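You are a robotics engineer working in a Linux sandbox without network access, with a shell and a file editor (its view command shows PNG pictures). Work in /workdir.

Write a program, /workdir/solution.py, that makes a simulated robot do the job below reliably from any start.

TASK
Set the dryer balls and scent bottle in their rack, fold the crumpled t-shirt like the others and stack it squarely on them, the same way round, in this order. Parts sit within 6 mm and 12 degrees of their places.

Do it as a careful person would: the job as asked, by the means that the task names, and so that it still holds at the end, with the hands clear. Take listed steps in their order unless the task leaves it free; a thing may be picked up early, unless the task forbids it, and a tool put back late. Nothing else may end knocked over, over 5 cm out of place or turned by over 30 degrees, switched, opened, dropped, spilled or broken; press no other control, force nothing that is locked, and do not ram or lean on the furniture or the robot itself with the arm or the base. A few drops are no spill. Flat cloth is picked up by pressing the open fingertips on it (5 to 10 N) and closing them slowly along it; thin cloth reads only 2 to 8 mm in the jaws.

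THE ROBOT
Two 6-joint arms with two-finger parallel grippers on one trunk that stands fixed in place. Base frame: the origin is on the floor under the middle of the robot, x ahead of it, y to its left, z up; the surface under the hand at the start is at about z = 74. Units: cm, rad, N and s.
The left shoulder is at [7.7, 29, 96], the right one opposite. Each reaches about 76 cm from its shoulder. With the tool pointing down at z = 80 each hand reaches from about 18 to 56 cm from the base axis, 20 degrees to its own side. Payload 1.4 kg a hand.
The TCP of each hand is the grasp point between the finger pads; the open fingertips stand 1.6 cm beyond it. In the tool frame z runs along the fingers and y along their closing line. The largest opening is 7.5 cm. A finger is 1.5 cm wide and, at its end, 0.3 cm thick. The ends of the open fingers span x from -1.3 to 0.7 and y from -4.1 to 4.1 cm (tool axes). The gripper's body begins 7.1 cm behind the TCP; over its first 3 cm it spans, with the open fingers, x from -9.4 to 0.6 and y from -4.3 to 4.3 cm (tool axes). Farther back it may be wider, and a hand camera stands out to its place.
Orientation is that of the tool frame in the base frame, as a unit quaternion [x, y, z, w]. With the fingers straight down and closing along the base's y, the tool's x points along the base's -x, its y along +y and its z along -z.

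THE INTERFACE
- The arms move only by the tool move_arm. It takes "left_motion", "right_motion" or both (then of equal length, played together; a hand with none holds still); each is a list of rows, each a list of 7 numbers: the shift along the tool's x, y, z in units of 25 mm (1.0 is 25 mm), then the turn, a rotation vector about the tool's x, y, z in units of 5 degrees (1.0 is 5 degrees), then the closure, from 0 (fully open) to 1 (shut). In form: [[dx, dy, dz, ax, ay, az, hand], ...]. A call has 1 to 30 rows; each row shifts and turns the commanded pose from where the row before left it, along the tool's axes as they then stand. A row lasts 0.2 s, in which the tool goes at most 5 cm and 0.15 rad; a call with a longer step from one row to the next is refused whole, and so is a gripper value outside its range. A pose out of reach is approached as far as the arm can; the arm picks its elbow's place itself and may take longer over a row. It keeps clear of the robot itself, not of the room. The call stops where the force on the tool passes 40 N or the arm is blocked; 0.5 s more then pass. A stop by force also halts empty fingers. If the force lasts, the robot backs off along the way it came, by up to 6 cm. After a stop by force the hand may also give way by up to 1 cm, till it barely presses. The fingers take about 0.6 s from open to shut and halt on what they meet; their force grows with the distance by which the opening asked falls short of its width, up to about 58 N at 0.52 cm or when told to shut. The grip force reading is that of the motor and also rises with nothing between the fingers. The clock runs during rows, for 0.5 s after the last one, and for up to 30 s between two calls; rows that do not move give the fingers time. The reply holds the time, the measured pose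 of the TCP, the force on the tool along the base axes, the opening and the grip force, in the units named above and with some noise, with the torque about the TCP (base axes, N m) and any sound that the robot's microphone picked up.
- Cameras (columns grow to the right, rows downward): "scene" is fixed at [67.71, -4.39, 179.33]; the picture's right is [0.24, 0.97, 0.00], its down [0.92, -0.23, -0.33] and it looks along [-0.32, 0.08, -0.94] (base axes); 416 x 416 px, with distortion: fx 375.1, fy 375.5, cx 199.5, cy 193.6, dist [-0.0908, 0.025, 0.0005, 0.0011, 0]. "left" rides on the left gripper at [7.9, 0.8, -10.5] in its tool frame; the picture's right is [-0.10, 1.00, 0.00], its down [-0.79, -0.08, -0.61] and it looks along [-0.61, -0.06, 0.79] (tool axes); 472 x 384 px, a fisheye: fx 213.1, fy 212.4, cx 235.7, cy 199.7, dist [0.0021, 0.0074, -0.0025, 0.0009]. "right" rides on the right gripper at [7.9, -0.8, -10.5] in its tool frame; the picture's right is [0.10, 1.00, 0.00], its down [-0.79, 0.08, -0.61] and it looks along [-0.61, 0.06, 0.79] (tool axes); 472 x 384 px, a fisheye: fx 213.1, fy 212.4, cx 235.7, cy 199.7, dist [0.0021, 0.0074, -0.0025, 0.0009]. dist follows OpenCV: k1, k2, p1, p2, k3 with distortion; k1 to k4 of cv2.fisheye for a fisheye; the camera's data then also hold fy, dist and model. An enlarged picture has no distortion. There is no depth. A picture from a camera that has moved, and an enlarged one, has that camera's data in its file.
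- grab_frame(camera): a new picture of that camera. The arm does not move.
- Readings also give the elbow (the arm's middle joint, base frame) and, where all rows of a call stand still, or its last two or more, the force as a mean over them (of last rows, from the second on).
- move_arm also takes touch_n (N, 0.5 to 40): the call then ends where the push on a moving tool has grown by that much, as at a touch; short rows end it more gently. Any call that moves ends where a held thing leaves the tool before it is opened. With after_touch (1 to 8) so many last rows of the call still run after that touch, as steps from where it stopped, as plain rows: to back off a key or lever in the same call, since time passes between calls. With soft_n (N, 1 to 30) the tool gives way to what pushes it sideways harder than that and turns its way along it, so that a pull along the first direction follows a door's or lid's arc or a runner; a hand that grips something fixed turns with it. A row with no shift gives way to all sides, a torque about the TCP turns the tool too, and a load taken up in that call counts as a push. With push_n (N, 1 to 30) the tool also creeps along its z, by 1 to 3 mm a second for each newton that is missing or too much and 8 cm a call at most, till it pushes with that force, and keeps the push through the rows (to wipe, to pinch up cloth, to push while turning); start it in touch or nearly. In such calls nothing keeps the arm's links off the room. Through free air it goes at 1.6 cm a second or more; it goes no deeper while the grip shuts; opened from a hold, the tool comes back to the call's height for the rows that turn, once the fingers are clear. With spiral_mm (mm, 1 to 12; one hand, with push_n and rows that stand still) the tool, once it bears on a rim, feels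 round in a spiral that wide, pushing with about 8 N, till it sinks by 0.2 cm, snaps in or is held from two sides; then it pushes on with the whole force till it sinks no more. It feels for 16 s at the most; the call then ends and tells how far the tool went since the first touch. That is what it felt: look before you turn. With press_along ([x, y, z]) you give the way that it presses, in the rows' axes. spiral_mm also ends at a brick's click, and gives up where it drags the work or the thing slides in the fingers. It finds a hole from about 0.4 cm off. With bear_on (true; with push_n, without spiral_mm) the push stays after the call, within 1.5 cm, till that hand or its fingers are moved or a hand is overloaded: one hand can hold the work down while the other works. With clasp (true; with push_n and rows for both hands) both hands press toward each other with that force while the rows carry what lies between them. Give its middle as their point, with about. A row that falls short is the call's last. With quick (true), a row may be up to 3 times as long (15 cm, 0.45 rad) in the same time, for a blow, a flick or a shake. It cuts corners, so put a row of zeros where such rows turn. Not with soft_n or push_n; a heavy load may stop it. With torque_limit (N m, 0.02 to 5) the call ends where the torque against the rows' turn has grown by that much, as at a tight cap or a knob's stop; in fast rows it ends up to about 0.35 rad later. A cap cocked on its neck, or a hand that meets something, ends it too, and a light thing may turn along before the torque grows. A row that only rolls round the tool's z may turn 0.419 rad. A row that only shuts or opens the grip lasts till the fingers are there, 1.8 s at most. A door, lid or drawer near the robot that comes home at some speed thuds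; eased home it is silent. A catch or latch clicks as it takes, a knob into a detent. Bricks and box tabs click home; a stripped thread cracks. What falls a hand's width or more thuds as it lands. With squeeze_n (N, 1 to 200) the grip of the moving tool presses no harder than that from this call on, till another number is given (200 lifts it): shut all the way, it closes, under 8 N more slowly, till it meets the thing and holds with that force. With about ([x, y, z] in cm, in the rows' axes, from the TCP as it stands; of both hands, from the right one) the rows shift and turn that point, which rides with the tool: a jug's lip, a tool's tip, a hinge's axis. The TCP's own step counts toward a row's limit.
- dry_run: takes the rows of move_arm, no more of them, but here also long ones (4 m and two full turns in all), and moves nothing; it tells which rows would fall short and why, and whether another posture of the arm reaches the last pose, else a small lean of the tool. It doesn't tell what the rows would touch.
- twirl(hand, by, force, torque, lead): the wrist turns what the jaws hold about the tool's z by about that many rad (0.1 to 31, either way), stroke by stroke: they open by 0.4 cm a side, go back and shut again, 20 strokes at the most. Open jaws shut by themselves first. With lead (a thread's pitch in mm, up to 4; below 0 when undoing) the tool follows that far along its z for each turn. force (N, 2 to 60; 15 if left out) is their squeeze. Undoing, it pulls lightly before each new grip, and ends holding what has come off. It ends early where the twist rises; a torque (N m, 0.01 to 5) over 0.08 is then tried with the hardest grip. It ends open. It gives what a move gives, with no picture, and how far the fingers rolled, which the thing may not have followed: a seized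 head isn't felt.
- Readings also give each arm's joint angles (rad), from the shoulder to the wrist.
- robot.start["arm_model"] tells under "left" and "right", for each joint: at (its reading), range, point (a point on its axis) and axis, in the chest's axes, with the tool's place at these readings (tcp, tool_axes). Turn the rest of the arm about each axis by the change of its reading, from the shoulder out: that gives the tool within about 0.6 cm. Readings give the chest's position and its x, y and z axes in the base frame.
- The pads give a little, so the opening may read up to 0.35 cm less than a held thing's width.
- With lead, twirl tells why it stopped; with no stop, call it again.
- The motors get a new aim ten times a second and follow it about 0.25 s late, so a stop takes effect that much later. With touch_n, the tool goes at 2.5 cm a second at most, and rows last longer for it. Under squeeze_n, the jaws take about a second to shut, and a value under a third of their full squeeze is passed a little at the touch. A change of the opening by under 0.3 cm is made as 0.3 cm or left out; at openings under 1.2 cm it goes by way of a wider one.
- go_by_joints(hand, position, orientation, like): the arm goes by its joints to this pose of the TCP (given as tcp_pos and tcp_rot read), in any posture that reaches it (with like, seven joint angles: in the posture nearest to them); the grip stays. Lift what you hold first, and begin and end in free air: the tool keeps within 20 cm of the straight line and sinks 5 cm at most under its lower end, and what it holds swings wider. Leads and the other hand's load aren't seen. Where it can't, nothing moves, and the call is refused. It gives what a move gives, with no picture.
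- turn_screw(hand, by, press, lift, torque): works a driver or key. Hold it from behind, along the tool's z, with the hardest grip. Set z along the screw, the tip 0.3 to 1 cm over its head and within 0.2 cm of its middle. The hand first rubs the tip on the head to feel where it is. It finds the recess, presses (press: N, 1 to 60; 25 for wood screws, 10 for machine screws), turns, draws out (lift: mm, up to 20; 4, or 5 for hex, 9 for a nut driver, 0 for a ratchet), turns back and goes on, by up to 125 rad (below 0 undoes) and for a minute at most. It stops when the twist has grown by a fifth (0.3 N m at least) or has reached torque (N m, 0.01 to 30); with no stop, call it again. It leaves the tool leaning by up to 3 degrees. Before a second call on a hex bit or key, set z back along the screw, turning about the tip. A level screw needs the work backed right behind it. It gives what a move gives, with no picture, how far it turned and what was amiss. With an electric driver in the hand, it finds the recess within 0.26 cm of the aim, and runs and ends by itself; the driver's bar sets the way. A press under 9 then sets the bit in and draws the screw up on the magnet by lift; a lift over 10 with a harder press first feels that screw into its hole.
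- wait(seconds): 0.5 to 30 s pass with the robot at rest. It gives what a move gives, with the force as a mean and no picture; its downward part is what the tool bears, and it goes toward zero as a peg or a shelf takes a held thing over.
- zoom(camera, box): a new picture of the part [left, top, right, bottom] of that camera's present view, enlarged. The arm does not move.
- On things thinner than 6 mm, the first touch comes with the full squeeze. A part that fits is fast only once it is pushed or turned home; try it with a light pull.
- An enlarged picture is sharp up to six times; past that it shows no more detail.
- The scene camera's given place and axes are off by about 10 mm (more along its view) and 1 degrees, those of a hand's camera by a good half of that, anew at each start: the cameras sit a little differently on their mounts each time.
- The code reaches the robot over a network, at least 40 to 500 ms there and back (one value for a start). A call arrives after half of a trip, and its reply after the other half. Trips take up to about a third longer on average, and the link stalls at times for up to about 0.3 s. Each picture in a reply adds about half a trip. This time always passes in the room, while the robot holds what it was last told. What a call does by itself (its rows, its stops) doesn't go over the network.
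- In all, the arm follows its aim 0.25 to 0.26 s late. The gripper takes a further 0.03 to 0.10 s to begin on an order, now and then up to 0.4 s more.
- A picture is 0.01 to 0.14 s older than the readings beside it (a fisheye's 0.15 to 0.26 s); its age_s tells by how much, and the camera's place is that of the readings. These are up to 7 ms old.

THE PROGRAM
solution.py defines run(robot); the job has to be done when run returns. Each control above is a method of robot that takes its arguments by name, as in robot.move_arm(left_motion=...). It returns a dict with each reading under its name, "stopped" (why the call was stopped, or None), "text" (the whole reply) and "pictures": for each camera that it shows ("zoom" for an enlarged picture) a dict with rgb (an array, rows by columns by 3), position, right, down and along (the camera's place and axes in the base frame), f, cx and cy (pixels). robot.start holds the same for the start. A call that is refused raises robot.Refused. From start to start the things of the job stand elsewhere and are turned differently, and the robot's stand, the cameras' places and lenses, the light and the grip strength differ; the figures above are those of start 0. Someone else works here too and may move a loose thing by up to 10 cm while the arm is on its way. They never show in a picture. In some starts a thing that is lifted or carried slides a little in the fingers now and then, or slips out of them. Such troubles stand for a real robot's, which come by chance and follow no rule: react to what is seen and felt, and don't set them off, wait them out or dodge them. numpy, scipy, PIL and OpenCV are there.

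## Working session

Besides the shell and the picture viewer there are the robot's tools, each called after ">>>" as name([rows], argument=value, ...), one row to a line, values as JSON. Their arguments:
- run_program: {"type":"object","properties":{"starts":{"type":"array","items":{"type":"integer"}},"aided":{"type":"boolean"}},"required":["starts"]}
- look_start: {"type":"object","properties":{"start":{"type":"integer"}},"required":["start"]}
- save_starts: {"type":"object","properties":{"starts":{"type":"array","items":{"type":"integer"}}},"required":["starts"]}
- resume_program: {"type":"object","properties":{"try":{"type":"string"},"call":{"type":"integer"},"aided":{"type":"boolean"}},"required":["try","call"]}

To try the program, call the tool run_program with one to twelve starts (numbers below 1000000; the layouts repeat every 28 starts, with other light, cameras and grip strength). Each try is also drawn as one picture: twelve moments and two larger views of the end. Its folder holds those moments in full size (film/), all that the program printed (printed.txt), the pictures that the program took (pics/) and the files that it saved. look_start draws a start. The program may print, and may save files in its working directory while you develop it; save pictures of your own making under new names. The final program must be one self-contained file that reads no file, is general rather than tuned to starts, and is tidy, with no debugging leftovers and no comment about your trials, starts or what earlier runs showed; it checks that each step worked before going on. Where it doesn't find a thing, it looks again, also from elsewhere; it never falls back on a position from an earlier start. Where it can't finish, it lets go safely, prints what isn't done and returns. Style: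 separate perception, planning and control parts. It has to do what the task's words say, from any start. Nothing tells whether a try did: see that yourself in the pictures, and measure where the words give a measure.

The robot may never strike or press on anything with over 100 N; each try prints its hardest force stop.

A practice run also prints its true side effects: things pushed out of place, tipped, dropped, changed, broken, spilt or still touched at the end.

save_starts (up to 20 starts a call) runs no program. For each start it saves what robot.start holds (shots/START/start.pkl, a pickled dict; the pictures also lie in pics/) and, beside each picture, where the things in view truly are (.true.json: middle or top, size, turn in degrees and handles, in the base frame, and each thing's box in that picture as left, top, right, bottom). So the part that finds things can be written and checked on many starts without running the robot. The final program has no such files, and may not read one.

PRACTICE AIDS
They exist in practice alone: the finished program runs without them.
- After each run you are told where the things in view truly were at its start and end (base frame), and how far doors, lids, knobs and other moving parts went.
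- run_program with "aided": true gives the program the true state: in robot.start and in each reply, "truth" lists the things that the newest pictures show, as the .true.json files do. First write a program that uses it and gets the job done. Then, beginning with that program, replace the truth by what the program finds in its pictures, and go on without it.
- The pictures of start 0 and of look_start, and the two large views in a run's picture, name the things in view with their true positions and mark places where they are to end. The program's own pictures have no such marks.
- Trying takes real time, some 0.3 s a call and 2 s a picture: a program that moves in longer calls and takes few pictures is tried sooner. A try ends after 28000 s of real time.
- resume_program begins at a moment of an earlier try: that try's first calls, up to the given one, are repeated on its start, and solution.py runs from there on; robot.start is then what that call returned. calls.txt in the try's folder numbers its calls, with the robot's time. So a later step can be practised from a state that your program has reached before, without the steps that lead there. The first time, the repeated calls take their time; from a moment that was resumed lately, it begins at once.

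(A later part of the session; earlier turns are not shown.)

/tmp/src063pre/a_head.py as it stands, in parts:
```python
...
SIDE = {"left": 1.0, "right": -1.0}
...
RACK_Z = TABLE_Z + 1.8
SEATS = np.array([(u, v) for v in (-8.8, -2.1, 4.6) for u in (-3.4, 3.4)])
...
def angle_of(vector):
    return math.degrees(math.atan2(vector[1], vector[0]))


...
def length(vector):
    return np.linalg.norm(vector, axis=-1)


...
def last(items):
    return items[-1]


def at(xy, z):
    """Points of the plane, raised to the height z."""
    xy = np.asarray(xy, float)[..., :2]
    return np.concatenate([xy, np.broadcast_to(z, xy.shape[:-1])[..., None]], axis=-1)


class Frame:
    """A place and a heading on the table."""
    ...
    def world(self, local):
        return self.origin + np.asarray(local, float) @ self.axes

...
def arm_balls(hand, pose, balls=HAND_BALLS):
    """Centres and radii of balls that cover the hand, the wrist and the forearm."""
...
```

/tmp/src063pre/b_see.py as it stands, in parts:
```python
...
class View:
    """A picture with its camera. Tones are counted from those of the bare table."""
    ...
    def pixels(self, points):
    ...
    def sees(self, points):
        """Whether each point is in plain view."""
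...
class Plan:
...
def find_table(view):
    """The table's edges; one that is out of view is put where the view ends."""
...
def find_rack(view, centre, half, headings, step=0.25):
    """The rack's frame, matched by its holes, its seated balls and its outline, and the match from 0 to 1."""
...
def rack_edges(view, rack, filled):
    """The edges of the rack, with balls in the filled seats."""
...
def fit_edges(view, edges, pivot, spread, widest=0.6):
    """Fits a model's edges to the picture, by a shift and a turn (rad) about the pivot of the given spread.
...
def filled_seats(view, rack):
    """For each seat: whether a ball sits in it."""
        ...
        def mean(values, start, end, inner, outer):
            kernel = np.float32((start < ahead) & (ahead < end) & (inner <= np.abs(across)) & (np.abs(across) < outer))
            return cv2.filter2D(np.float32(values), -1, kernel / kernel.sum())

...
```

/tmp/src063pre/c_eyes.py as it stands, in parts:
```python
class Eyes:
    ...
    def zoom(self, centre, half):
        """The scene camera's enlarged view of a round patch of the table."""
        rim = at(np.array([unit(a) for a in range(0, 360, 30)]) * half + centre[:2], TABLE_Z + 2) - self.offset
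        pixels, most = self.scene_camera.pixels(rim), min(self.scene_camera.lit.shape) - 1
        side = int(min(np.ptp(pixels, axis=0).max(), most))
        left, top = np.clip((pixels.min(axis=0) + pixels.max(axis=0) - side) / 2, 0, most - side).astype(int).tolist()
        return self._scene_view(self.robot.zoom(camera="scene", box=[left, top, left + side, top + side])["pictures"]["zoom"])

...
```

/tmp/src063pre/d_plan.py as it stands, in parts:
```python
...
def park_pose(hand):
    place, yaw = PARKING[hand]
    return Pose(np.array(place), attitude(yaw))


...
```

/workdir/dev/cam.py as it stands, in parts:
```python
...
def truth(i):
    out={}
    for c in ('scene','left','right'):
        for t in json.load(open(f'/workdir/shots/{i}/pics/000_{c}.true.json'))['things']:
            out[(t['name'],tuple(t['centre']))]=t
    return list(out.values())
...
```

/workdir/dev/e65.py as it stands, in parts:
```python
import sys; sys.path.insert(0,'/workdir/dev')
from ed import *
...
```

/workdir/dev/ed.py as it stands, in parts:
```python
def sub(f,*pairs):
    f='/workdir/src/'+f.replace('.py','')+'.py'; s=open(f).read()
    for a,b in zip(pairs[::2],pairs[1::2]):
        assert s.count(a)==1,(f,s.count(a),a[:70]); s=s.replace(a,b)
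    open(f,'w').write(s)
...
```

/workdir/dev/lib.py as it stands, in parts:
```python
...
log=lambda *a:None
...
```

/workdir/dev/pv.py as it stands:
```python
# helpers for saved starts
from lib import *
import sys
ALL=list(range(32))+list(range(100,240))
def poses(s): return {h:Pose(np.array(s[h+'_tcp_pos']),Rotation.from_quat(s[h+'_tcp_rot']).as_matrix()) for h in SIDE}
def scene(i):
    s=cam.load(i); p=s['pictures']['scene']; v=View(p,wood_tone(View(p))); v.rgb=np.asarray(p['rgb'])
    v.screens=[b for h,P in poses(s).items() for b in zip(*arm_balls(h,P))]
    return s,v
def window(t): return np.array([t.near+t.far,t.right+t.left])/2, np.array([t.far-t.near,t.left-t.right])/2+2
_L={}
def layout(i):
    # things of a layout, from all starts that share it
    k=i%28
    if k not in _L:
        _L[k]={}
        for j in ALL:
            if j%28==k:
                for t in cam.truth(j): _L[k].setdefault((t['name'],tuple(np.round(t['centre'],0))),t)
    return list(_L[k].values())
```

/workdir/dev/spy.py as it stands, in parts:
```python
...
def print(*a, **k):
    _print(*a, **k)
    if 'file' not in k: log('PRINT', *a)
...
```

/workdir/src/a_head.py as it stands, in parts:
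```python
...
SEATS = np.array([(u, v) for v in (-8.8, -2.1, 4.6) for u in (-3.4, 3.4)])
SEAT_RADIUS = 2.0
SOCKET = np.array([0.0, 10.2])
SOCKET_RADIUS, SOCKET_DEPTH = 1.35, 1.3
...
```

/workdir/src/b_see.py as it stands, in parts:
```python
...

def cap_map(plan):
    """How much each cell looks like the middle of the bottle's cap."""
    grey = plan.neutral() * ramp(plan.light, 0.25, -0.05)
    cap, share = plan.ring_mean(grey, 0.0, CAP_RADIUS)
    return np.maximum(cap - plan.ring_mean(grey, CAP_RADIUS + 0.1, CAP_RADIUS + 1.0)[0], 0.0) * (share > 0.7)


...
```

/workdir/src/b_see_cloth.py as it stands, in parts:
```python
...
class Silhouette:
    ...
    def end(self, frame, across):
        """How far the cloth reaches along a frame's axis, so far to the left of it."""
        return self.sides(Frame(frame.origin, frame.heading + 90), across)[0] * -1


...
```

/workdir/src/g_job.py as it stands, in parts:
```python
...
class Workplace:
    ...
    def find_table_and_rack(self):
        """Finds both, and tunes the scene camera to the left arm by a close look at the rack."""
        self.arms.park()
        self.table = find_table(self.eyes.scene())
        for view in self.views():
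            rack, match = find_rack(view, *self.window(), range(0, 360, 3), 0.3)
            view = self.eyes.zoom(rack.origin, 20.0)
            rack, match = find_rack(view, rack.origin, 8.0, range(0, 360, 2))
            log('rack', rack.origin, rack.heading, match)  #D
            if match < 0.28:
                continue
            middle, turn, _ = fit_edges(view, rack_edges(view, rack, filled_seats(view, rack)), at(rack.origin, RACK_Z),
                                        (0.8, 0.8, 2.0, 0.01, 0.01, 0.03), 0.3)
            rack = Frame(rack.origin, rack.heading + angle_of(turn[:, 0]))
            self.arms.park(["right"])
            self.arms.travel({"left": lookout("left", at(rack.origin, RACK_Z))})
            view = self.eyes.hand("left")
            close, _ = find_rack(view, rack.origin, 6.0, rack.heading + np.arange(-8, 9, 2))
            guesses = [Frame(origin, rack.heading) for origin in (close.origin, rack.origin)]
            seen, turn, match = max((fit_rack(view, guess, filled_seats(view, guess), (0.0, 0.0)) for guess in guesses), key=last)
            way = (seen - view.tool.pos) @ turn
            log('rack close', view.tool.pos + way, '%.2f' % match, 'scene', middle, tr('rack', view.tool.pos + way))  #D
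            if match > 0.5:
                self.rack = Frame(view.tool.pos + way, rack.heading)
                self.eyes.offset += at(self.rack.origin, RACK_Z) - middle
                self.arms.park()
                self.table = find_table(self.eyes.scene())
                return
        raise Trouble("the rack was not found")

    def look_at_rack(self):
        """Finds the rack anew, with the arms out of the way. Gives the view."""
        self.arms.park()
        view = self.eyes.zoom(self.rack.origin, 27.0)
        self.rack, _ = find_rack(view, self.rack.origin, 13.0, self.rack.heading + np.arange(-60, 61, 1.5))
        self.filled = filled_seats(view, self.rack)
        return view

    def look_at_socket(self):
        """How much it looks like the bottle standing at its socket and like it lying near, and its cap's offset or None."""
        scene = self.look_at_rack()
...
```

```bash
cd /workdir; cat > /tmp/e1.py <<'EOF'
import sys; sys.path.insert(0,'/workdir/dev')
from ed import *
sub('b_see','''def cap_map(plan):''','''def rack_twins(rack, reversed_too=False):
    """A frame of the rack and those that it may be mistaken for, as the seats repeat: a row on or back, or end for end."""
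    rows = [Frame(rack.world((0.0, along)), rack.heading) for along in (0.0, SEAT_PITCH, -SEAT_PITCH)]
    return rows + [Frame(row.world(2 * SEATS.mean(axis=0)), row.heading + 180.0) for row in rows] * reversed_too


def choose_rack(view, guesses):
    """The guess at the rack's frame whose edges best fit a view from high above, and where the fit puts its middle."""
    fits = [fit_edges(view, rack_edges(view, guess, filled_seats(view, guess)), at(guess.origin, RACK_Z),
                      (0.8, 0.8, 2.0, 0.01, 0.01, 0.03), 0.3) for guess in guesses]
    log('   rack twins', ['%.2f' % last(fit) for fit in fits])  #D
    best = np.argmax([last(fit) for fit in fits])
    middle, turn, _ = fits[best]
    return Frame(guesses[best].origin, guesses[best].heading + angle_of(turn[:, 0])), middle


def cap_map(plan):''')
sub('a_head','SEAT_RADIUS = 2.0\n','SEAT_RADIUS, SEAT_PITCH = 2.0, 6.7\n')
sub('g_job','''            view = self.eyes.zoom(rack.origin, 20.0)
''','''            view = self.eyes.zoom(rack.origin, 23.0)
''','''            middle, turn, _ = fit_edges(view, rack_edges(view, rack, filled_seats(view, rack)), at(rack.origin, RACK_Z),
                                        (0.8, 0.8, 2.0, 0.01, 0.01, 0.03), 0.3)
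            rack = Frame(rack.origin, rack.heading + angle_of(turn[:, 0]))
''','''            rack, middle = choose_rack(view, rack_twins(rack, reversed_too=True))
''','''            guesses = [Frame(origin, rack.heading) for origin in (close.origin, rack.origin)]
''','''            guesses = [*rack_twins(Frame(close.origin, rack.heading)), rack]
''','''        self.rack, _ = find_rack(view, self.rack.origin, 13.0, self.rack.heading + np.arange(-60, 61, 1.5))
''','''        rack, _ = find_rack(view, self.rack.origin, 13.0, self.rack.heading + np.arange(-60, 61, 1.5))
        if length(rack.world(SEATS) - self.rack.world(SEATS)).max() > 2.0:
            log('   rack jumped', self.rack.origin, rack.origin, rack.heading - self.rack.heading)  #D
            rack, _ = choose_rack(view, [*rack_twins(rack), self.rack])
        self.rack = rack
''')
EOF
python /tmp/e1.py; cat dev/lib.py | head -60; cat dev/build.sh; cat src/d_plan.py | sed -n 1,110p
```

```text
import glob,numpy as np
np.set_printoptions(precision=2,suppress=True,linewidth=220)
for _f in sorted(glob.glob('/workdir/src/*.py')): exec(compile(open(_f).read(),_f,'exec'))
import cam,pickle,json,time
def show(plan,*marks,vals=None,s=1):
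    L=np.stack([plan.light+plan.warm/3-plan.green/3,plan.light+plan.warm/3+plan.green*2/3,plan.light-plan.warm*2/3-plan.green/3],-1)+np.array([4.95,4.77,4.5])
    im=np.clip(np.exp(L),0,255).astype(np.uint8) if vals is None else np.repeat(np.uint8(np.clip(vals,0,1)*255)[...,None],3,-1)
    im[~plan.seen]//=3; im=cv2.resize(im,None,fx=s,fy=s)
    for k,m in enumerate(marks):
        for q in np.reshape(m,(-1,2)):
            i,j=((q-plan.origin)/plan.step+.5)*s; cv2.circle(im,(int(j),int(i)),2,[(255,0,0),(0,0,255),(255,255,0),(255,0,255)][k%4],-1)
    return im[::-1,::-1].copy()
def handview(i,e,h):
    s=cam.load(i); tool=Pose(np.array(s[h+'_tcp_pos']),Rotation.from_quat(s[h+'_tcp_rot']).as_matrix())
    v=View(s['pictures'][h]); ME=mount_error(v,tool); W=wood_tone(v)
    tool=Pose(*e['pose'][h]); v=View(e['pic'],W); v.position=v.position+tool.rot@ME; v.tool=tool; v.opening=e['opening'][h]
    return v
def draw(v,rgb,*sets,s=2,box=None):
    im=cv2.resize((255*(rgb/255.)**.75).astype(np.uint8),None,fx=s,fy=s,interpolation=cv2.INTER_CUBIC)
    for k,P in enumerate(sets):
        for u in v.pixels(P).reshape(-1,2):
            if np.abs(u).max()<2000: cv2.circle(im,tuple(np.int32((u+.5)*s)),1,[(0,255,0),(255,0,0),(0,0,255)][k],-1)
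    return im
log=lambda *a:None
def views(run):
    out={}; f=open('/workdir/runs/'+run.replace('/','_start')+'/views.pkl','rb')
    while True:
        try: r=pickle.load(f); out[r[0]]=r
        except EOFError: return out
def getview(run,call):
    V=views(run); n,d,wood,truth=V[max(k for k in V if k<=call)]; p=cam.loadpic(cam.picfile(run,n)); v=View(p,wood); vars(v).update(d); v.rgb=p['rgb']; v.truth=truth
    if v.tool is not None: v.tool=Pose(*v.tool)
    return v

def zoomview(run,call):
    V=views(run); return getview(run,max(k for k in V if k<=call and V[k][1]['tool'] is None and 'zoom' in cam.picfile(run,k)))
def looks(run): return [l for l in open('/workdir/runs/'+run.replace('/','_start')+'/log.txt') if re.search(r'^\d+ +[\d.]+ shirt \[',l)]
#!/bin/bash
# build.sh [extra dev files]: concatenates the source parts into solution.py
cd /workdir; cat src/*.py $(for f in "$@"; do echo dev/$f; done) > solution.py; python3 -m py_compile solution.py; date
# ----------------------------------------------------------------------------------------------
# Planning
# ----------------------------------------------------------------------------------------------

SAFE_Z = 87.5
PARKING = {"left": ((20.0, 57.0, 96.0), 60.0), "right": ((25.0, -50.0, 96.0), -46.0)}
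EXTRA_LEANS = sorted(range(-56, 104, 2), key=abs)
MOST_TILT = 50
TILTS = sorted(range(-40, MOST_TILT, 4), key=abs)
BALL_HOLD, SHALLOW_BALL_HOLD = np.array([-0.3, 0.0, 0.3]), np.array([-0.3, 0.0, 0.8])
BOTTLE_HOLD, BOTTLE_WAIST, BOTTLE_SLANTS = np.array([-0.3, 0.0, 0.0]), 4.0, (14, 8)
FALLEN_HOLD, FALLEN_WAIST = np.array([-0.3, 0.0, 0.8]), 2.6
FINGER_POINTS = np.array([(-1.1, 1.4), (0.5, 1.4), (0.4, -0.5), (-2.6, -0.5), (0.4, -2.5), (-2.0, -2.5), (-4.5, -2.5),
                          (0.4, -5.0), (-3.2, -5.0), (-7.0, -5.0)])

Grip = namedtuple("Grip", "score pose tilt")


def shifted(pose, shift):
    return Pose(pose.pos + shift, pose.rot)


def raised(pose, height):
    return shifted(pose, (0.0, 0.0, height))


def solve(hand, point, hold, margin=0.06):
    """The pose that brings the tool's point hold to a place, with as little lean as the arm needs, or None."""
    heading = bearing(hand, point)
    for extra in EXTRA_LEANS:
        rot = attitude(heading, extra * unit(heading))
        pose = Pose(point - rot @ hold, rot)
        if reachable(hand, pose, margin):
            return pose
    return None


def easings(leans, turns, dodges):
    """Ways to make a pose easier, the mildest first: strain, more lean outward, less roll, and a step ahead."""
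    return sorted((abs(lean) + 1.5 * turn + 12.0 * abs(dodge), lean, turn, dodge)
                  for lean, turn, dodge in itertools.product(leans, turns, dodges))


def eased(hand, point, yaw, lean, hold, ways):
    """The strains and the poses that bring the tool's point hold to a place, eased in these ways."""
    heading = bearing(hand, point)
    out, rolled = unit(heading), math.copysign(1.0, wrap(yaw - heading))
    for strain, extra, turn, dodge in ways:
        rot = attitude(yaw - rolled * turn, lean + extra * out)
        yield strain, Pose(point + (dodge, 0.0, 0.0) - rot @ hold, rot)


FINE_EASINGS = easings(EXTRA_LEANS, range(0, 25, 3), (0.0, 1.0, 2.5, 4.5))


def blend(hand, start, end, shares, polar=False, margin=0.03):
    """Poses between two poses, turning the way that the wrist can; with polar, on an arc round the arm's axis."""
    (yaw, lean), (end_yaw, end_lean) = yaw_and_lean(start.rot), yaw_and_lean(end.rot)
    heading, end_heading = bearing(hand, start.pos), bearing(hand, end.pos)
    turn = wrap(end_heading - heading) + wrap(end_yaw - end_heading) - wrap(yaw - heading)
    poses = []
    for share in shares:
        point = start.pos + share * (end.pos - start.pos)
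        if polar:
            out = (1 - share) * stretch(hand, start.pos) + share * stretch(hand, end.pos)
            point[:2] = arm_base(hand) + out * unit(heading + share * wrap(end_heading - heading))
        ways = eased(hand, point, yaw + share * turn, lean + share * (end_lean - lean), np.zeros(3), FINE_EASINGS)
        poses.append(next((pose for _, pose in ways if reachable(hand, pose, margin)), None))
        if poses[-1] is None:
            raise Trouble(f"the {hand} arm cannot reach {np.round(point)}")
    return poses


def rows_between(poses):
    """The shifts and turns of move_arm that lead through the poses."""
    return np.array([np.append((b.pos - a.pos) @ a.rot / 2.5, Rotation.from_matrix(a.rot.T @ b.rot).as_rotvec(degrees=True) / 5)
                     for a, b in zip(poses, poses[1:])])


def weave(starts, paths, step, margin=0.03):
    """For each hand its pose at every row; the hands pass the poses of their paths together."""
    tracks = {hand: [starts[hand]] for hand in paths}
    for ends in zip(*paths.values()):
        count = 1
        while True:
            shares = np.arange(1, count + 1) / count
            legs = {hand: blend(hand, tracks[hand][-1], end, shares, margin=margin) for hand, end in zip(paths, ends)}
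            rows = np.vstack([rows_between(tracks[hand][-1:] + leg) for hand, leg in legs.items()])
            excess = max(length(rows[:, :3]).max() * 2.5 / step, length(rows[:, 3:]).max() * 5 / 8.2)
            if excess <= 1:
                break
            count = max(count + 1, int(count * min(excess, 2.0 if count > 1 else 60.0)))
            if count > 90 and margin > -0.02:
                return weave(starts, paths, step, margin - 0.03)
            if count > 90:
                raise Trouble("no smooth way for the arm")
        for hand, leg in legs.items():
            tracks[hand] += leg * bool(excess > 0.001)
    return tracks


def route(hand, start, end, height=SAFE_Z, aside=0.0):
    """A path that rises clear of the things on the table, swings round the arm's axis, so far to its own side, and comes down.

    Close to the robot's stand, the hand first draws away from it."""
    away = np.array([np.clip(23.0 - start.pos[0], 0.0, 4.0) * (start.pos[2] < SAFE_Z - 3.0), 0.0, 0.0])
    above_start, above_end = (raised(pose, max(0.0, height - pose.pos[2])) for pose in (shifted(start, away), end))
    ends = [shifted(pose, (0.0, SIDE[hand] * np.clip(44.0 - SIDE[hand] * pose.pos[1], 0.0, aside), 0.0))
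            for pose in (above_start, above_end)]
    swing = blend(hand, *ends, (0.0, 0.25, 0.5, 0.75, 1.0)[int(not aside):], polar=True)
```

```bash
cd /workdir/dev; cat > t80.py <<'EOF'
from pv import *
import multiprocessing as mp
def one(i):
    s,v=scene(i); T=cam.truth(i); t=find_table(v)
    # coverage with parked arms
    v2=View(s['pictures']['scene']); v2.screens=[b for h in SIDE for b in zip(*arm_balls(h,park_pose(h)))]
    L=layout(i); out=[]
    hid=[x['name'][:6] for x in L if not v2.sees(np.array([x['centre']]))[0]]
    g=np.moveaxis(np.mgrid[22:70:2,-40:30:2],0,-1); g=g[g[...,0]>t.near]
    cov=v2.sees(at(g,74.)).mean()
    return i,v.position.round(0),np.round(t,0),round(cov,2),hid
if __name__=='__main__':
    cv2.setNumThreads(1)
    R=mp.Pool(2).map(one,ALL,4)
    for r in R:
        if r[3]<0.97 or r[4] or r[1][0]<30: print(*r)
EOF
python t80.py; python - <<'EOF'
import sys; sys.path.insert(0,'/workdir/dev')
import cam
for t in cam.truth(188): print(t)
EOF
```

```text
2 [ 71.   7. 174.] [ 25.  84. -73.  41.] 1.0 ['wooden']
4 [ 52.  -5. 215.] [ 19.  77. -60.  54.] 0.96 []
10 [ 68. -17. 179.] [ 26.  86. -51.  47.] 0.96 []
12 [ 45.  17. 184.] [ 29.  87. -65.  42.] 1.0 ['wooden']
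16 [ 71.   8. 179.] [ 32.  91. -76.  43.] 1.0 ['wooden']
19 [ 67.   7. 166.] [ 20.  78. -55.  40.] 0.99 ['folded', 'folded']
20 [ 38.  10. 178.] [ 16.  76. -83.  38.] 1.0 ['folded']
21 [ 74.  20. 176.] [ 29.  89. -35.  57.] 0.86 []
22 [ 55.  29. 175.] [ 30.  76. -63.  57.] 0.96 []
26 [ 49.  19. 181.] [ 27.  86. -52.  58.] 0.97 ['folded']
27 [ 25.  36. 215.] [ 14.  72. -57.  46.] 1.0 []
30 [ 71.   8. 174.] [ 24.  84. -74.  40.] 1.0 ['wooden']
100 [ 74.  -9. 181.] [ 30.  89. -66.  40.] 1.0 ['wooden']
104 [ 18.  13. 176.] [ 14.  71. -62.  38.] 1.0 ['folded', 'folded']
105 [ 66.  28. 177.] [ 32.  89. -49.  57.] 0.92 []
106 [ 51.  12. 178.] [ 14.  73. -35.  58.] 0.91 ['folded', 'folded', 'folded']
110 [ 61.  -4. 175.] [ 26.  86. -48.  60.] 0.93 []
111 [ 15.  20. 182.] [ 17.  74. -70.  47.] 1.0 []
114 [ 67. -18. 175.] [ 25.  84. -68.  42.] 1.0 ['wooden']
116 [ 22.  32. 217.] [ 18.  76. -45.  58.] 0.98 []
117 [ 65.   9. 177.] [ 26.  86. -90.  28.] 0.99 ['wooden']
118 [ 37.  19. 178.] [ 26.  86. -61.  36.] 1.0 ['wooden']
119 [ 29.  -5. 222.] [ 21.  80. -72.  42.] 1.0 []
120 [ 12.  38. 209.] [ 25.  84. -73.  44.] 1.0 []
124 [ 58.  34. 178.] [ 32.  93. -78.  43.] 1.0 ['wooden']
132 [ 33. -14. 180.] [ 16.  75. -86.  34.] 1.0 ['wooden']
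134 [ 39.  15. 216.] [ 18.  76. -50.  57.] 0.96 []
138 [ 68.  21. 176.] [ 24.  82. -42.  55.] 0.92 ['folded', 'folded']
140 [ 20.  13. 183.] [ 25.  84. -73.  47.] 1.0 []
142 [ 69. -14. 175.] [ 25.  84. -63.  40.] 1.0 ['wooden', 'folded']
146 [ 67.  -2. 174.] [ 26.  87. -72.  36.] 1.0 ['wooden']
147 [ 23.  -8. 221.] [ 18.  77. -74.  43.] 1.0 []
149 [ 27. -14. 216.] [ 18.  77. -58.  54.] 1.0 []
154 [ 56. -19. 178.] [ 28.  88. -38.  49.] 0.87 []
156 [ 65.   4. 181.] [ 28.  88. -79.  41.] 1.0 ['wooden']
157 [ 59.  15. 180.] [ 20.  81. -50.  52.] 0.96 []
161 [ 61.  11. 180.] [ 31.  90. -43.  56.] 0.95 []
162 [ 36.  16. 216.] [ 14.  72. -54.  59.] 0.95 []
164 [ 58. -50. 156.] [ 16.  72. -62.  45.] 0.92 []
169 [ 13.  -5. 188.] [ 28.  87. -74.  45.] 1.0 []
173 [ 42. -19. 217.] [ 25.  84. -71.  26.] 1.0 ['wooden']
176 [ 21.  30. 212.] [ 18.  77. -65.  44.] 1.0 []
184 [ 72.  -6. 179.] [ 32.  92. -60.  43.] 1.0 ['wooden']
188 [ 15.  34. 170.] [ 17.  74. -80.  37.] 1.0 ['wooden']
190 [ 58.  22. 212.] [ 16.  74. -55.  55.] 0.96 []
191 [ 27. -16. 221.] [ 19.  79. -76.  43.] 1.0 []
195 [ 12.  23. 181.] [ 18.  74. -72.  47.] 1.0 []
200 [ 62.  25. 213.] [ 17.  76. -52.  57.] 0.95 []
201 [ 69.  -7. 170.] [ 27.  87. -82.  29.] 0.99 ['wooden']
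202 [ 65.  35. 204.] [ 34.  84. -82.  37.] 1.0 ['wooden']
203 [ 24.  -9. 222.] [ 18.  78. -78.  41.] 1.0 []
204 [ 14.  32. 211.] [ 19.  78. -78.  41.] 1.0 []
205 [ 60. -13. 177.] [ 22.  76. -50.  50.] 0.94 []
208 [ 63.   8. 183.] [ 30.  90. -62.  43.] 1.0 ['wooden']
216 [ 55.  15. 173.] [ 16.  76. -78.  38.] 1.0 ['folded', 'folded']
217 [ 68.  11. 178.] [ 28.  88. -38.  57.] 0.91 []
218 [ 59.  25. 175.] [ 20.  75. -58.  58.] 0.95 []
219 [ 28. -13. 221.] [ 20.  80. -76.  44.] 1.0 []
223 [ 58.  -8. 178.] [ 17.  75. -55.  47.] 0.96 []
226 [ 72.  13. 173.] [ 26.  87. -77.  43.] 1.0 ['wooden']
229 [ 65.  -8. 171.] [ 23.  82. -87.  26.] 0.99 ['wooden']
230 [ 43.  13. 180.] [ 24.  84. -85.  36.] 1.0 ['wooden']
232 [ 10.  34. 210.] [ 22.  81. -76.  42.] 1.0 []
234 [  7.  40. 212.] [ 27.  86. -74.  47.] 1.0 []
236 [ 46. -11. 183.] [ 29.  89. -57.  47.] 1.0 ['folded', 'folded']
238 [ 72.  20. 177.] [ 29.  89. -69.  46.] 1.0 ['wooden']
{'name': 'wooden ball rack', 'centre': [42.1, 14.5, 74.9], 'size': [13.2, 24.4, 1.8], 'yaw': -78.0, 'tilt': 0, 'foot_top_z': [74.0, 75.8], 'box': [350, 122, 430, 228]}
{'name': 'wool dryer ball', 'centre': [22.3, 9.9, 76.6], 'size': [5.2, 5.0, 5.2], 'yaw': -114.0, 'tilt': 0, 'foot_top_z': [74.0, 79.2], 'box': [399, 77, 436, 119]}
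{'name': 'wool dryer ball', 'centre': [39.6, -1.9, 76.6], 'size': [5.2, 5.0, 5.2], 'yaw': 14.0, 'tilt': 0, 'foot_top_z': [74.0, 79.2], 'box': [325, 152, 355, 184]}
{'name': 'wool dryer ball', 'centre': [48.8, 0.4, 76.6], 'size': [5.2, 5.0, 5.2], 'yaw': 49.0, 'tilt': 0, 'foot_top_z': [74.0, 79.2], 'box': [320, 195, 346, 221]}
{'name': 'wool dryer ball', 'centre': [27.7, -15.3, 76.6], 'size': [5.2, 5.0, 5.2], 'yaw': -73.0, 'tilt': 0, 'foot_top_z': [74.0, 79.2], 'box': [264, 67, 306, 107]}
{'name': 'wool dryer ball', 'centre': [25.5, -7.5, 76.6], 'size': [5.2, 5.0, 5.2], 'yaw': -98.0, 'tilt': 0, 'foot_top_z': [74.0, 79.2], 'box': [315, 63, 358, 105]}
{'name': 'wool dryer ball', 'centre': [21.4, -28.4, 76.6], 'size': [5.2, 5.0, 5.2], 'yaw': -167.0, 'tilt': 0, 'foot_top_z': [74.0, 79.2], 'box': [172, 14, 217, 55]}
{'name': 'scent bottle', 'centre': [31.5, -30.8, 77.2], 'size': [2.4, 2.4, 6.4], 'yaw': -88.0, 'tilt': 0, 'foot_top_z': [74.0, 80.4], 'box': [161, 91, 187, 115]}
{'name': 'teal t-shirt', 'centre': [42.2, -24.0, 76.2], 'corners': [[42.5, -33.6, 75.7], [52.8, -20.9, 75.0], [36.6, -12.4, 74.5], [31.1, -25.8, 75.5]], 'top_z': 80.5, 'own_corners': [[37.1, -26.4, 74.3], [42.6, -23.4, 74.2], [45.4, -30.2, 74.1], [37.8, -12.5, 74.1]], 'lies_open': 0.22, 'neck': [46.7, -20.5, 74.2], 'box': [157, 100, 291, 211]}
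{'name': 'wooden tray', 'centre': [35.0, 63.0, 75.1], 'size': [22.0, 29.0, 2.2], 'yaw': -90.0, 'tilt': 0, 'foot_top_z': [74.0, 76.2], 'box': [446, 154, 480, 222]}
```

```bash
cd /workdir/dev; cat > t81.py <<'EOF'
from pv import *
ims=[]
for i in (188,234,195,120,169,164):
    s,v=scene(i); im=v.rgb.copy(); 
    for h in SIDE:
        c,r=arm_balls(h,park_pose(h))
        for p,q in zip(c,r):
            u=v.pixels(p); rr=q*v.focal[0]/((p-v.position)@v.axes[2]); 
            if np.abs(u).max()<3000: cv2.circle(im,tuple(np.int32(u)),int(rr),(255,0,0),1)
    ims.append(cv2.resize(im,(480,int(480*im.shape[0]/im.shape[1]))))
H=max(i.shape[0] for i in ims); ims=[np.pad(i,((0,H-i.shape[0]),(0,0),(0,0))) for i in ims]
cv2.imwrite('/workdir/view/a.png',np.vstack([np.hstack(ims[:3]),np.hstack(ims[3:])])[...,::-1])
EOF
python t81.py
```

```text
(no output)
```

View /workdir/view/a.png

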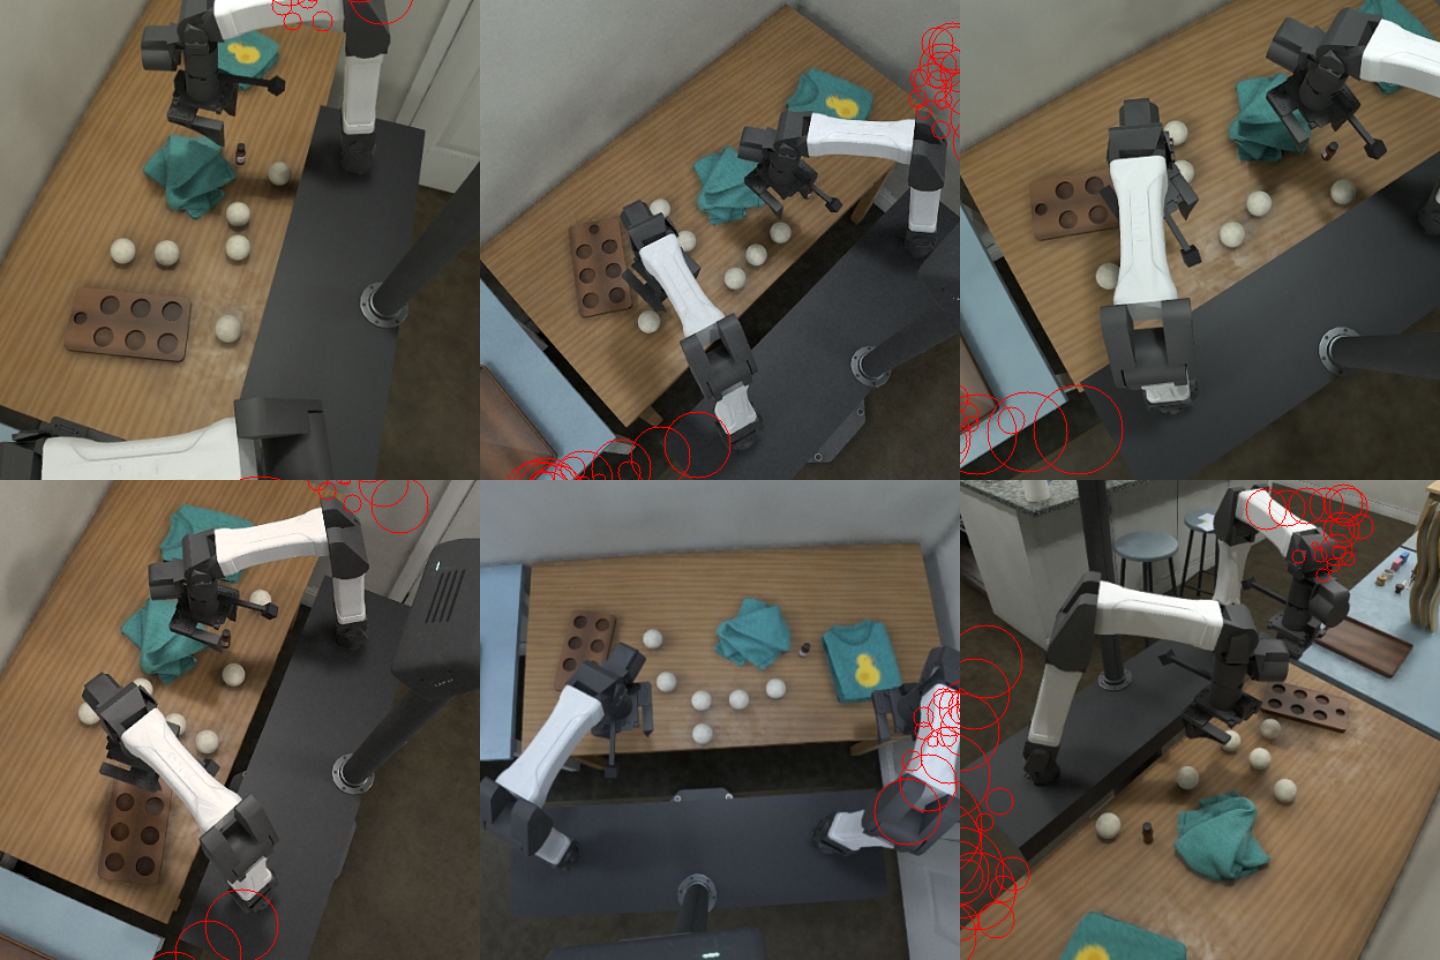

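```bash
cd /workdir; sed -n 1,275p src/h_fold.py
```

```text
CLOTH_FORCE, CLOTH_THICKNESS = 40.0, (0.1, 1.3)
HEM_WIDTH, SHOULDER_WIDTH, WIDEST_STRIP, FOLDED_LENGTH = 15.8, 16.8, 20.0, 22.3
ROUNDS = 7


class ClothHands:
    """Pinches cloth that the scene camera has shown, carries it and lets it go."""

    def __init__(self, place):
        self.place, self.arms, self.eyes = place, place.arms, place.eyes
        self.offsets, self.held, self.caution = {hand: [] for hand in SIDE}, {}, 0.6

    def offset(self, hand, point):
        """By how much the arm's readings differ from the scene camera's view near a point, as learned at the pinches."""
        known = self.offsets[hand] + [(point + (60.0, 0.0, 0.0), np.zeros(3))]
        weights = [0.7 ** (len(known) - k) / (length((point - spot)[:2]) + 2.0) ** 3 for k, (spot, _) in enumerate(known)]
        return np.average([offset for _, offset in known], axis=0, weights=weights)

    def plan(self, options, waypoints):
        """The score, the pinches and the paths of the best carry that the robot allows."""
        plans = plan_carries(options, waypoints, self.place.obstacles())
        plans = [plan for plan in plans if len(options) == 1 or min(map(arm_gap, *last(plan).values())) > -2.0]
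        for margin, (score, pinches, paths) in itertools.product((self.caution + 0.7, self.caution), plans):
            read = {hand: [shifted(pose, self.offset(hand, pose.pos)) for pose in with_hops(hand, path)] for hand, path in paths.items()}
            if len(pinches) == 1 or self.arms.keep_apart(read, margin):
                if len(pinches) == 2: log('   gap %.1f margin %.1f' % (min(map(arm_gap, *read.values())), margin))  #D
                return score, pinches, paths
        return -math.inf, None, None

    def plan_alone(self, options, waypoints):
        """The pinch of the hand that follows the waypoints better."""
        return max((self.plan({hand: options[hand]}, {hand: waypoints}) for hand in options), key=first)[1]

    def sight(self, hand, shirt, spot):
        """Where a spot of the shirt lies in the arm's readings, told by the shirt's rim in the picture from above."""
        view, guess = self.eyes.hand(hand), self.offset(hand, spot) * (1, 1, 0)
        rim = shirt.rim[length(shirt.rim - spot[:2]) < 18.0]
        seen, turn, match = register(view, at(rim, CLOTH_Z) + guess, shirt.outward(rim), spot + guess,
                                     np.array([1.3, 1.3, 0.8, 0.06, 0.06, 0.05]), 0.5)
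        tip = view.tool.pos + view.tool.rot @ FINGERTIP
        log('   sight', hand, spot[:2], 'guess', guess, 'offset', tip + (seen - tip) @ turn - spot, '%.2f' % match)  #D
        if match < 0.4:
            raise Trouble("the shirt does not lie where it did")
        return tip + (seen - tip) @ turn

    def rehearse(self, shirt, paths, spots):
        """Takes the empty hands to where a carry will end, to learn how their readings differ there, and back."""
        above = {hand: raised(path[0], SAFE_Z - path[0].pos[2]) for hand, path in paths.items()}
        self.arms.travel(above)
        offsets = {hand: [self.offset(hand, spot)] for hand, spot in spots.items()}
        for height in (12.0, 7.0):
            self.arms.move({hand: [raised(path[-1], height)] for hand, path in paths.items()})
            for hand, spot in spots.items():
                with contextlib.suppress(Trouble):
                    offsets[hand].append(self.sight(hand, shirt, spot) - spot)
        for hand, spot in spots.items():
            self.offsets[hand].append((spot, np.median(offsets[hand], axis=0)))
        self.arms.move({hand: [pose] for hand, pose in above.items()})

    def miss(self, hand, shirt, pinch):
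        """The way along the table from the fingertips, which bear on it, to the spot that they are to pinch."""
        view = self.eyes.hand(hand)
        tip = view.tool.pos + view.tool.rot @ fingertip(pinch.pose.rot)
        distances = length(shirt.rim - pinch.spot[:2])
        rim = shirt.rim[distances < distances.min() + 5.0]
        seen, _, match = register(view, tip + at(rim - pinch.spot[:2], 0.3), shirt.outward(rim), tip,
                                  np.array([0.9, 0.9, 0.15, 0.04, 0.04, 0.05]), 1.0)
        log('   miss', hand, seen - tip, '%.2f' % match, 'z %.1f' % tip[2])  #D
        return (seen - tip) * (1, 1, 0) * (match > 0.5)

    def tip(self, hand, pinch):
        pose = self.arms.pose(hand)
        return pose.pos + pose.rot @ fingertip(pinch.pose.rot)

    def touch(self, shirt, pinches, aims, push):
        """Brings the fingertips down on their spots. Mends the aims, which are in the arms' readings, where they miss."""
        arms, hands = self.arms, list(aims)
        for last_try in (False, False, True):
            above = {hand: arms.pose(hand).pos - self.tip(hand, pinches[hand]) + aims[hand] + 2.0 * UP for hand in hands}
            arms.shift({hand: above[hand] - arms.pose(hand).pos for hand in hands})
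            arms.settle(above, 0.35, 2, (1, 1, 0))
            arms.press(hands, 2.0, push)
            for hand in hands[:]:
                miss = self.miss(hand, shirt, pinches[hand]) if shirt else np.zeros(3)
                tip, spot = self.tip(hand, pinches[hand]), pinches[hand].spot
                self.offsets[hand].append((spot, tip + miss - 0.4 * UP - spot))
                aims[hand] = at(aims[hand] + miss, min(tip[2], aims[hand][2] + 0.5))
                if length(miss) < 0.8 or last_try:
                    hands.remove(hand)
            if not hands:
                return
            self.hover(hands)

    def hover(self, hands):
        self.arms.shift({hand: (4.3 + self.arms.lag(hand)) * UP for hand in hands})

    def pinch(self, shirt, pinches, opening=3.5):
        """Takes hold of the cloth. The shirt's silhouette, if there is one, guides the hands."""
        arms = self.arms
        if not pinches:
            raise Trouble("the hands cannot reach the shirt")
        arms.park([hand for hand in SIDE if hand not in pinches])
        arms.plan_opening(pinches, opening)
        log('  pinch', {h: (p.spot[:2], int(p.yaw), p.tilt, round(float(p.score), 1)) for h, p in pinches.items()})  #D
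        arms.travel({hand: shifted(pinch.pose, self.offset(hand, pinch.spot) + 4.0 * UP) for hand, pinch in pinches.items()})
        aims = {hand: self.sight(hand, shirt, pinch.spot) if shirt else pinch.spot for hand, pinch in pinches.items()}
        self.held = dict(pinches)
        for push, wider, dip in ((9.0, 0.5, 0.0), (11.0, 1.2, 0.07), (14.0, None, None)):
            self.touch(shirt, self.held, aims, push)
            arms.shut(aims, CLOTH_FORCE)
            log('   shut', [arms.opening(h) for h in aims])  #D
            aims = {hand: aim for hand, aim in aims.items() if not self.holds(hand)}
            if not aims or not wider:
                break
            with contextlib.suppress(Trouble):
                self.hover(aims)
            arms.plan_opening(aims, opening + wider)
            for hand in aims:
                inward = at(-0.6 * unit(pinches[hand].outward), 0.0)
                aims[hand] = aims[hand] + inward
                self.held[hand] = self.held[hand]._replace(spot=self.held[hand].spot + inward)
            arms.move({hand: [Pose(arms.aim[hand].pos + 0.1 * UP, turn_about(at(dip * unit(pinches[hand].outward + 90), 0.0)) @ arms.aim[hand].rot)]
                       for hand in aims})
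        self.check()

    def holds(self, hand):
        return CLOTH_THICKNESS[0] <= self.arms.opening(hand) <= CLOTH_THICKNESS[1]

    def check(self):
        for hand in self.held:
            if not self.holds(hand):
                raise Trouble(f"the {hand} hand holds no cloth")

    def carry(self, waypoints, step=3.0, settle=False):
        paths = {}
        for hand, pinch in self.held.items():
            ahead = [Waypoint(point + self.offset(hand, point), turn, lean) for point, turn, lean in waypoints[hand]]
            paths[hand] = follow(hand, pinch, ahead, np.zeros((0, 4)), NEEDED_EASINGS)[0]
            if paths[hand] is None:
                raise Trouble(f"the {hand} arm cannot carry the shirt there")
        self.arms.move(paths, step)
        if settle:
            self.arms.settle({hand: path[-1].pos for hand, path in paths.items()}, 0.45, 1, (1, 1, 0))
        log('   carried', {h: (self.arms.pose(h).pos - p[-1].pos, self.arms.opening(h)) for h, p in paths.items()})  #D
        self.check()

    def release(self, onward=(0.0, 0.0), opening=2.7):
        """Lets go and rises; moving onward meanwhile lays the pinched edge down."""
        hands, self.held = list(self.held), {}
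        if hands:
            self.arms.set_opening(hands, opening)
            self.arms.shift({hand: at(onward, 5.0) for hand in hands})

    def put_down(self):
        """Ends a carry that went wrong: brings cloth that hangs high back to where it was taken, and lets go."""
        if self.arms.unsure == set(SIDE):
            self.caution = min(self.caution + 0.4, 1.8)
        try:
            if any(self.arms.aim[hand].pos[2] > 84.0 for hand in self.held):
                self.arms.move({hand: [shifted(pinch.pose, self.offset(hand, pinch.spot) + 4.5 * UP)] for hand, pinch in self.held.items()})
        except Trouble as trouble:
            print(f"Putting the shirt down: {trouble}.")
        try:
            self.release()
        except Trouble as trouble:
            print(f"Letting the shirt go: {trouble}.")


class Folding:
    """Spreads the shirt, folds it and stacks it on the pile."""

    def __init__(self, place, racking):
        self.place, self.racking, self.arms, self.eyes, self.hands = place, racking, place.arms, place.eyes, ClothHands(place)
        self.site = self.frame = None
        self.chance, self.leeway, self.mishaps = np.random.default_rng(0), 0.0, 0

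    def run(self):
        """Gives what is left undone. A fold that does not come out neat is shaken out and made again."""
        place = self.place
        place.find_pile()
        self.site = Site(place.table, place.rack, place.pile, self.eyes.scene())
        for count in range(ROUNDS):
            try:
                self.spread(count == 0)
                self.racking.mend()
                self.fold_sides()
                self.attempt("Folding the shirt in half", self.fold_in_half)
                return self.square_up(*self.attempt("Stacking the shirt", self.stack))
            except Spoiled as reason:
                print(f"Folding the shirt anew: {reason}.")
                self.leeway += 0.1
        return ["the shirt is not folded and stacked"]

    def recover(self, name, trouble):
        print(f"{name}: {trouble}.")
        self.mishaps += 1
        self.hands.put_down()

    def attempt(self, name, step, *arguments):
        self.mishaps = 0
        for _ in range(3):
            try:
                return step(*arguments)
            except Trouble as trouble:
                self.recover(name, trouble)
        raise Spoiled(name.lower() + " did not work")

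    def options(self, hand, spot, outward, slack):
        """The pinches at a spot on the table. After mishaps, chance has a say in which is best."""
        options = pinch_options(hand, at(spot, TABLE_Z), outward, slack, self.place.obstacles())
        return [option._replace(score=option.score + self.chance.normal(0.0, 0.08 * min(self.mishaps, 3))) for option in options]

    def edge_options(self, hand, shirt, near, inside, slack):
        """The pinches that take the shirt's rim near a place, so far inside it."""
        rim = shirt.nearest(near + self.chance.normal(0.0, 0.6 * min(self.mishaps, 3), 2))
        spot = rim - inside * shirt.outward(rim)
        return self.options(hand, spot, angle_of(shirt.outward(rim)), slack) if spot[0] > self.place.table.near + 1.2 else []

    # Spreading

    def spread(self, heaped):
        """Lays the shirt out flat and face down, with the collar toward the robot."""
        lays, self.mishaps = [], 0
        for count in range(20):
            mark('spread', self)  #D
            try:
                shirt = self.place.look_at_shirt()
                collar, body = find_neck(shirt)
                if collar and not shirt.face_up:
                    self.frame = body_frame(shirt, collar)
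                    if lies_flat(shirt, self.frame, 0.9 + 0.04 * count) and self.site.suits(self.frame):
                        return
                self.lay_anew(shirt, collar, body, lays, heaped and count < 3)
                self.mishaps = 0
            except Trouble as trouble:
                self.recover("Spreading the shirt", trouble)
        raise Spoiled("it could not be spread out")

    def lay_anew(self, shirt, collar, body, lays, heaped):
        """Lays the shirt down by the best hold that it offers, and notes which; no hold is tried on and on."""
        if collar and lays[-4:] != ["shoulders"] * 4 and self.lay_by_shoulders(shirt, collar):
            return lays.append("shoulders")
        if heaped and shirt.area < HEAP_AREA:
            return self.open_heap(shirt)
        body = collar or body
        face_down, face_up = body_holds(shirt, body) if body else ([], [])
        if self.shake_out_by_any(shirt, face_down, lays):
            return
        if body and "shoulders" not in lays[-2:] and self.lay_by_shoulders(shirt, body):
            return lays.append("shoulders")
        if self.shake_out_by_any(shirt, face_up, lays):
            return
        neck_at_right = body and abs(wrap(body.heading - 95.0)) < 35.0
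        if (neck_at_right and "reversal" not in lays[-2:]) or len(lays) % 9 == 8:
            lays.append("reversal")
            if self.reverse(shirt):
                return
        if not self.shake_out_by_any(shirt, corner_holds(shirt, self.chance), lays):
            self.fetch(shirt)

    def shake_out_by_any(self, shirt, holds, lays):
        for hold in holds:
            if hold.name == "corners" or lays[-4:].count(hold.name) < 2:
                lays.append(hold.name)
                if self.shake_out(shirt, hold):
                    return True
                lays.pop()
        return False

    def open_heap(self, shirt):
        """Shakes a heap out by its corners on the near side. If the hands cannot take both, draws the left one out first."""
        corners = shirt.corners()
        hold = Hold("heap", corners[[(corners @ unit(direction)).argmax() for direction in HEAP_DIRECTIONS]], LAY_AWAY)
        if not self.shake_out(shirt, hold) and not any(self.tug(shirt, hold.spots[0], 8.0 * unit(way)) for way in (100, 130, 70)):
            raise Trouble("the hands cannot reach the heap")
```

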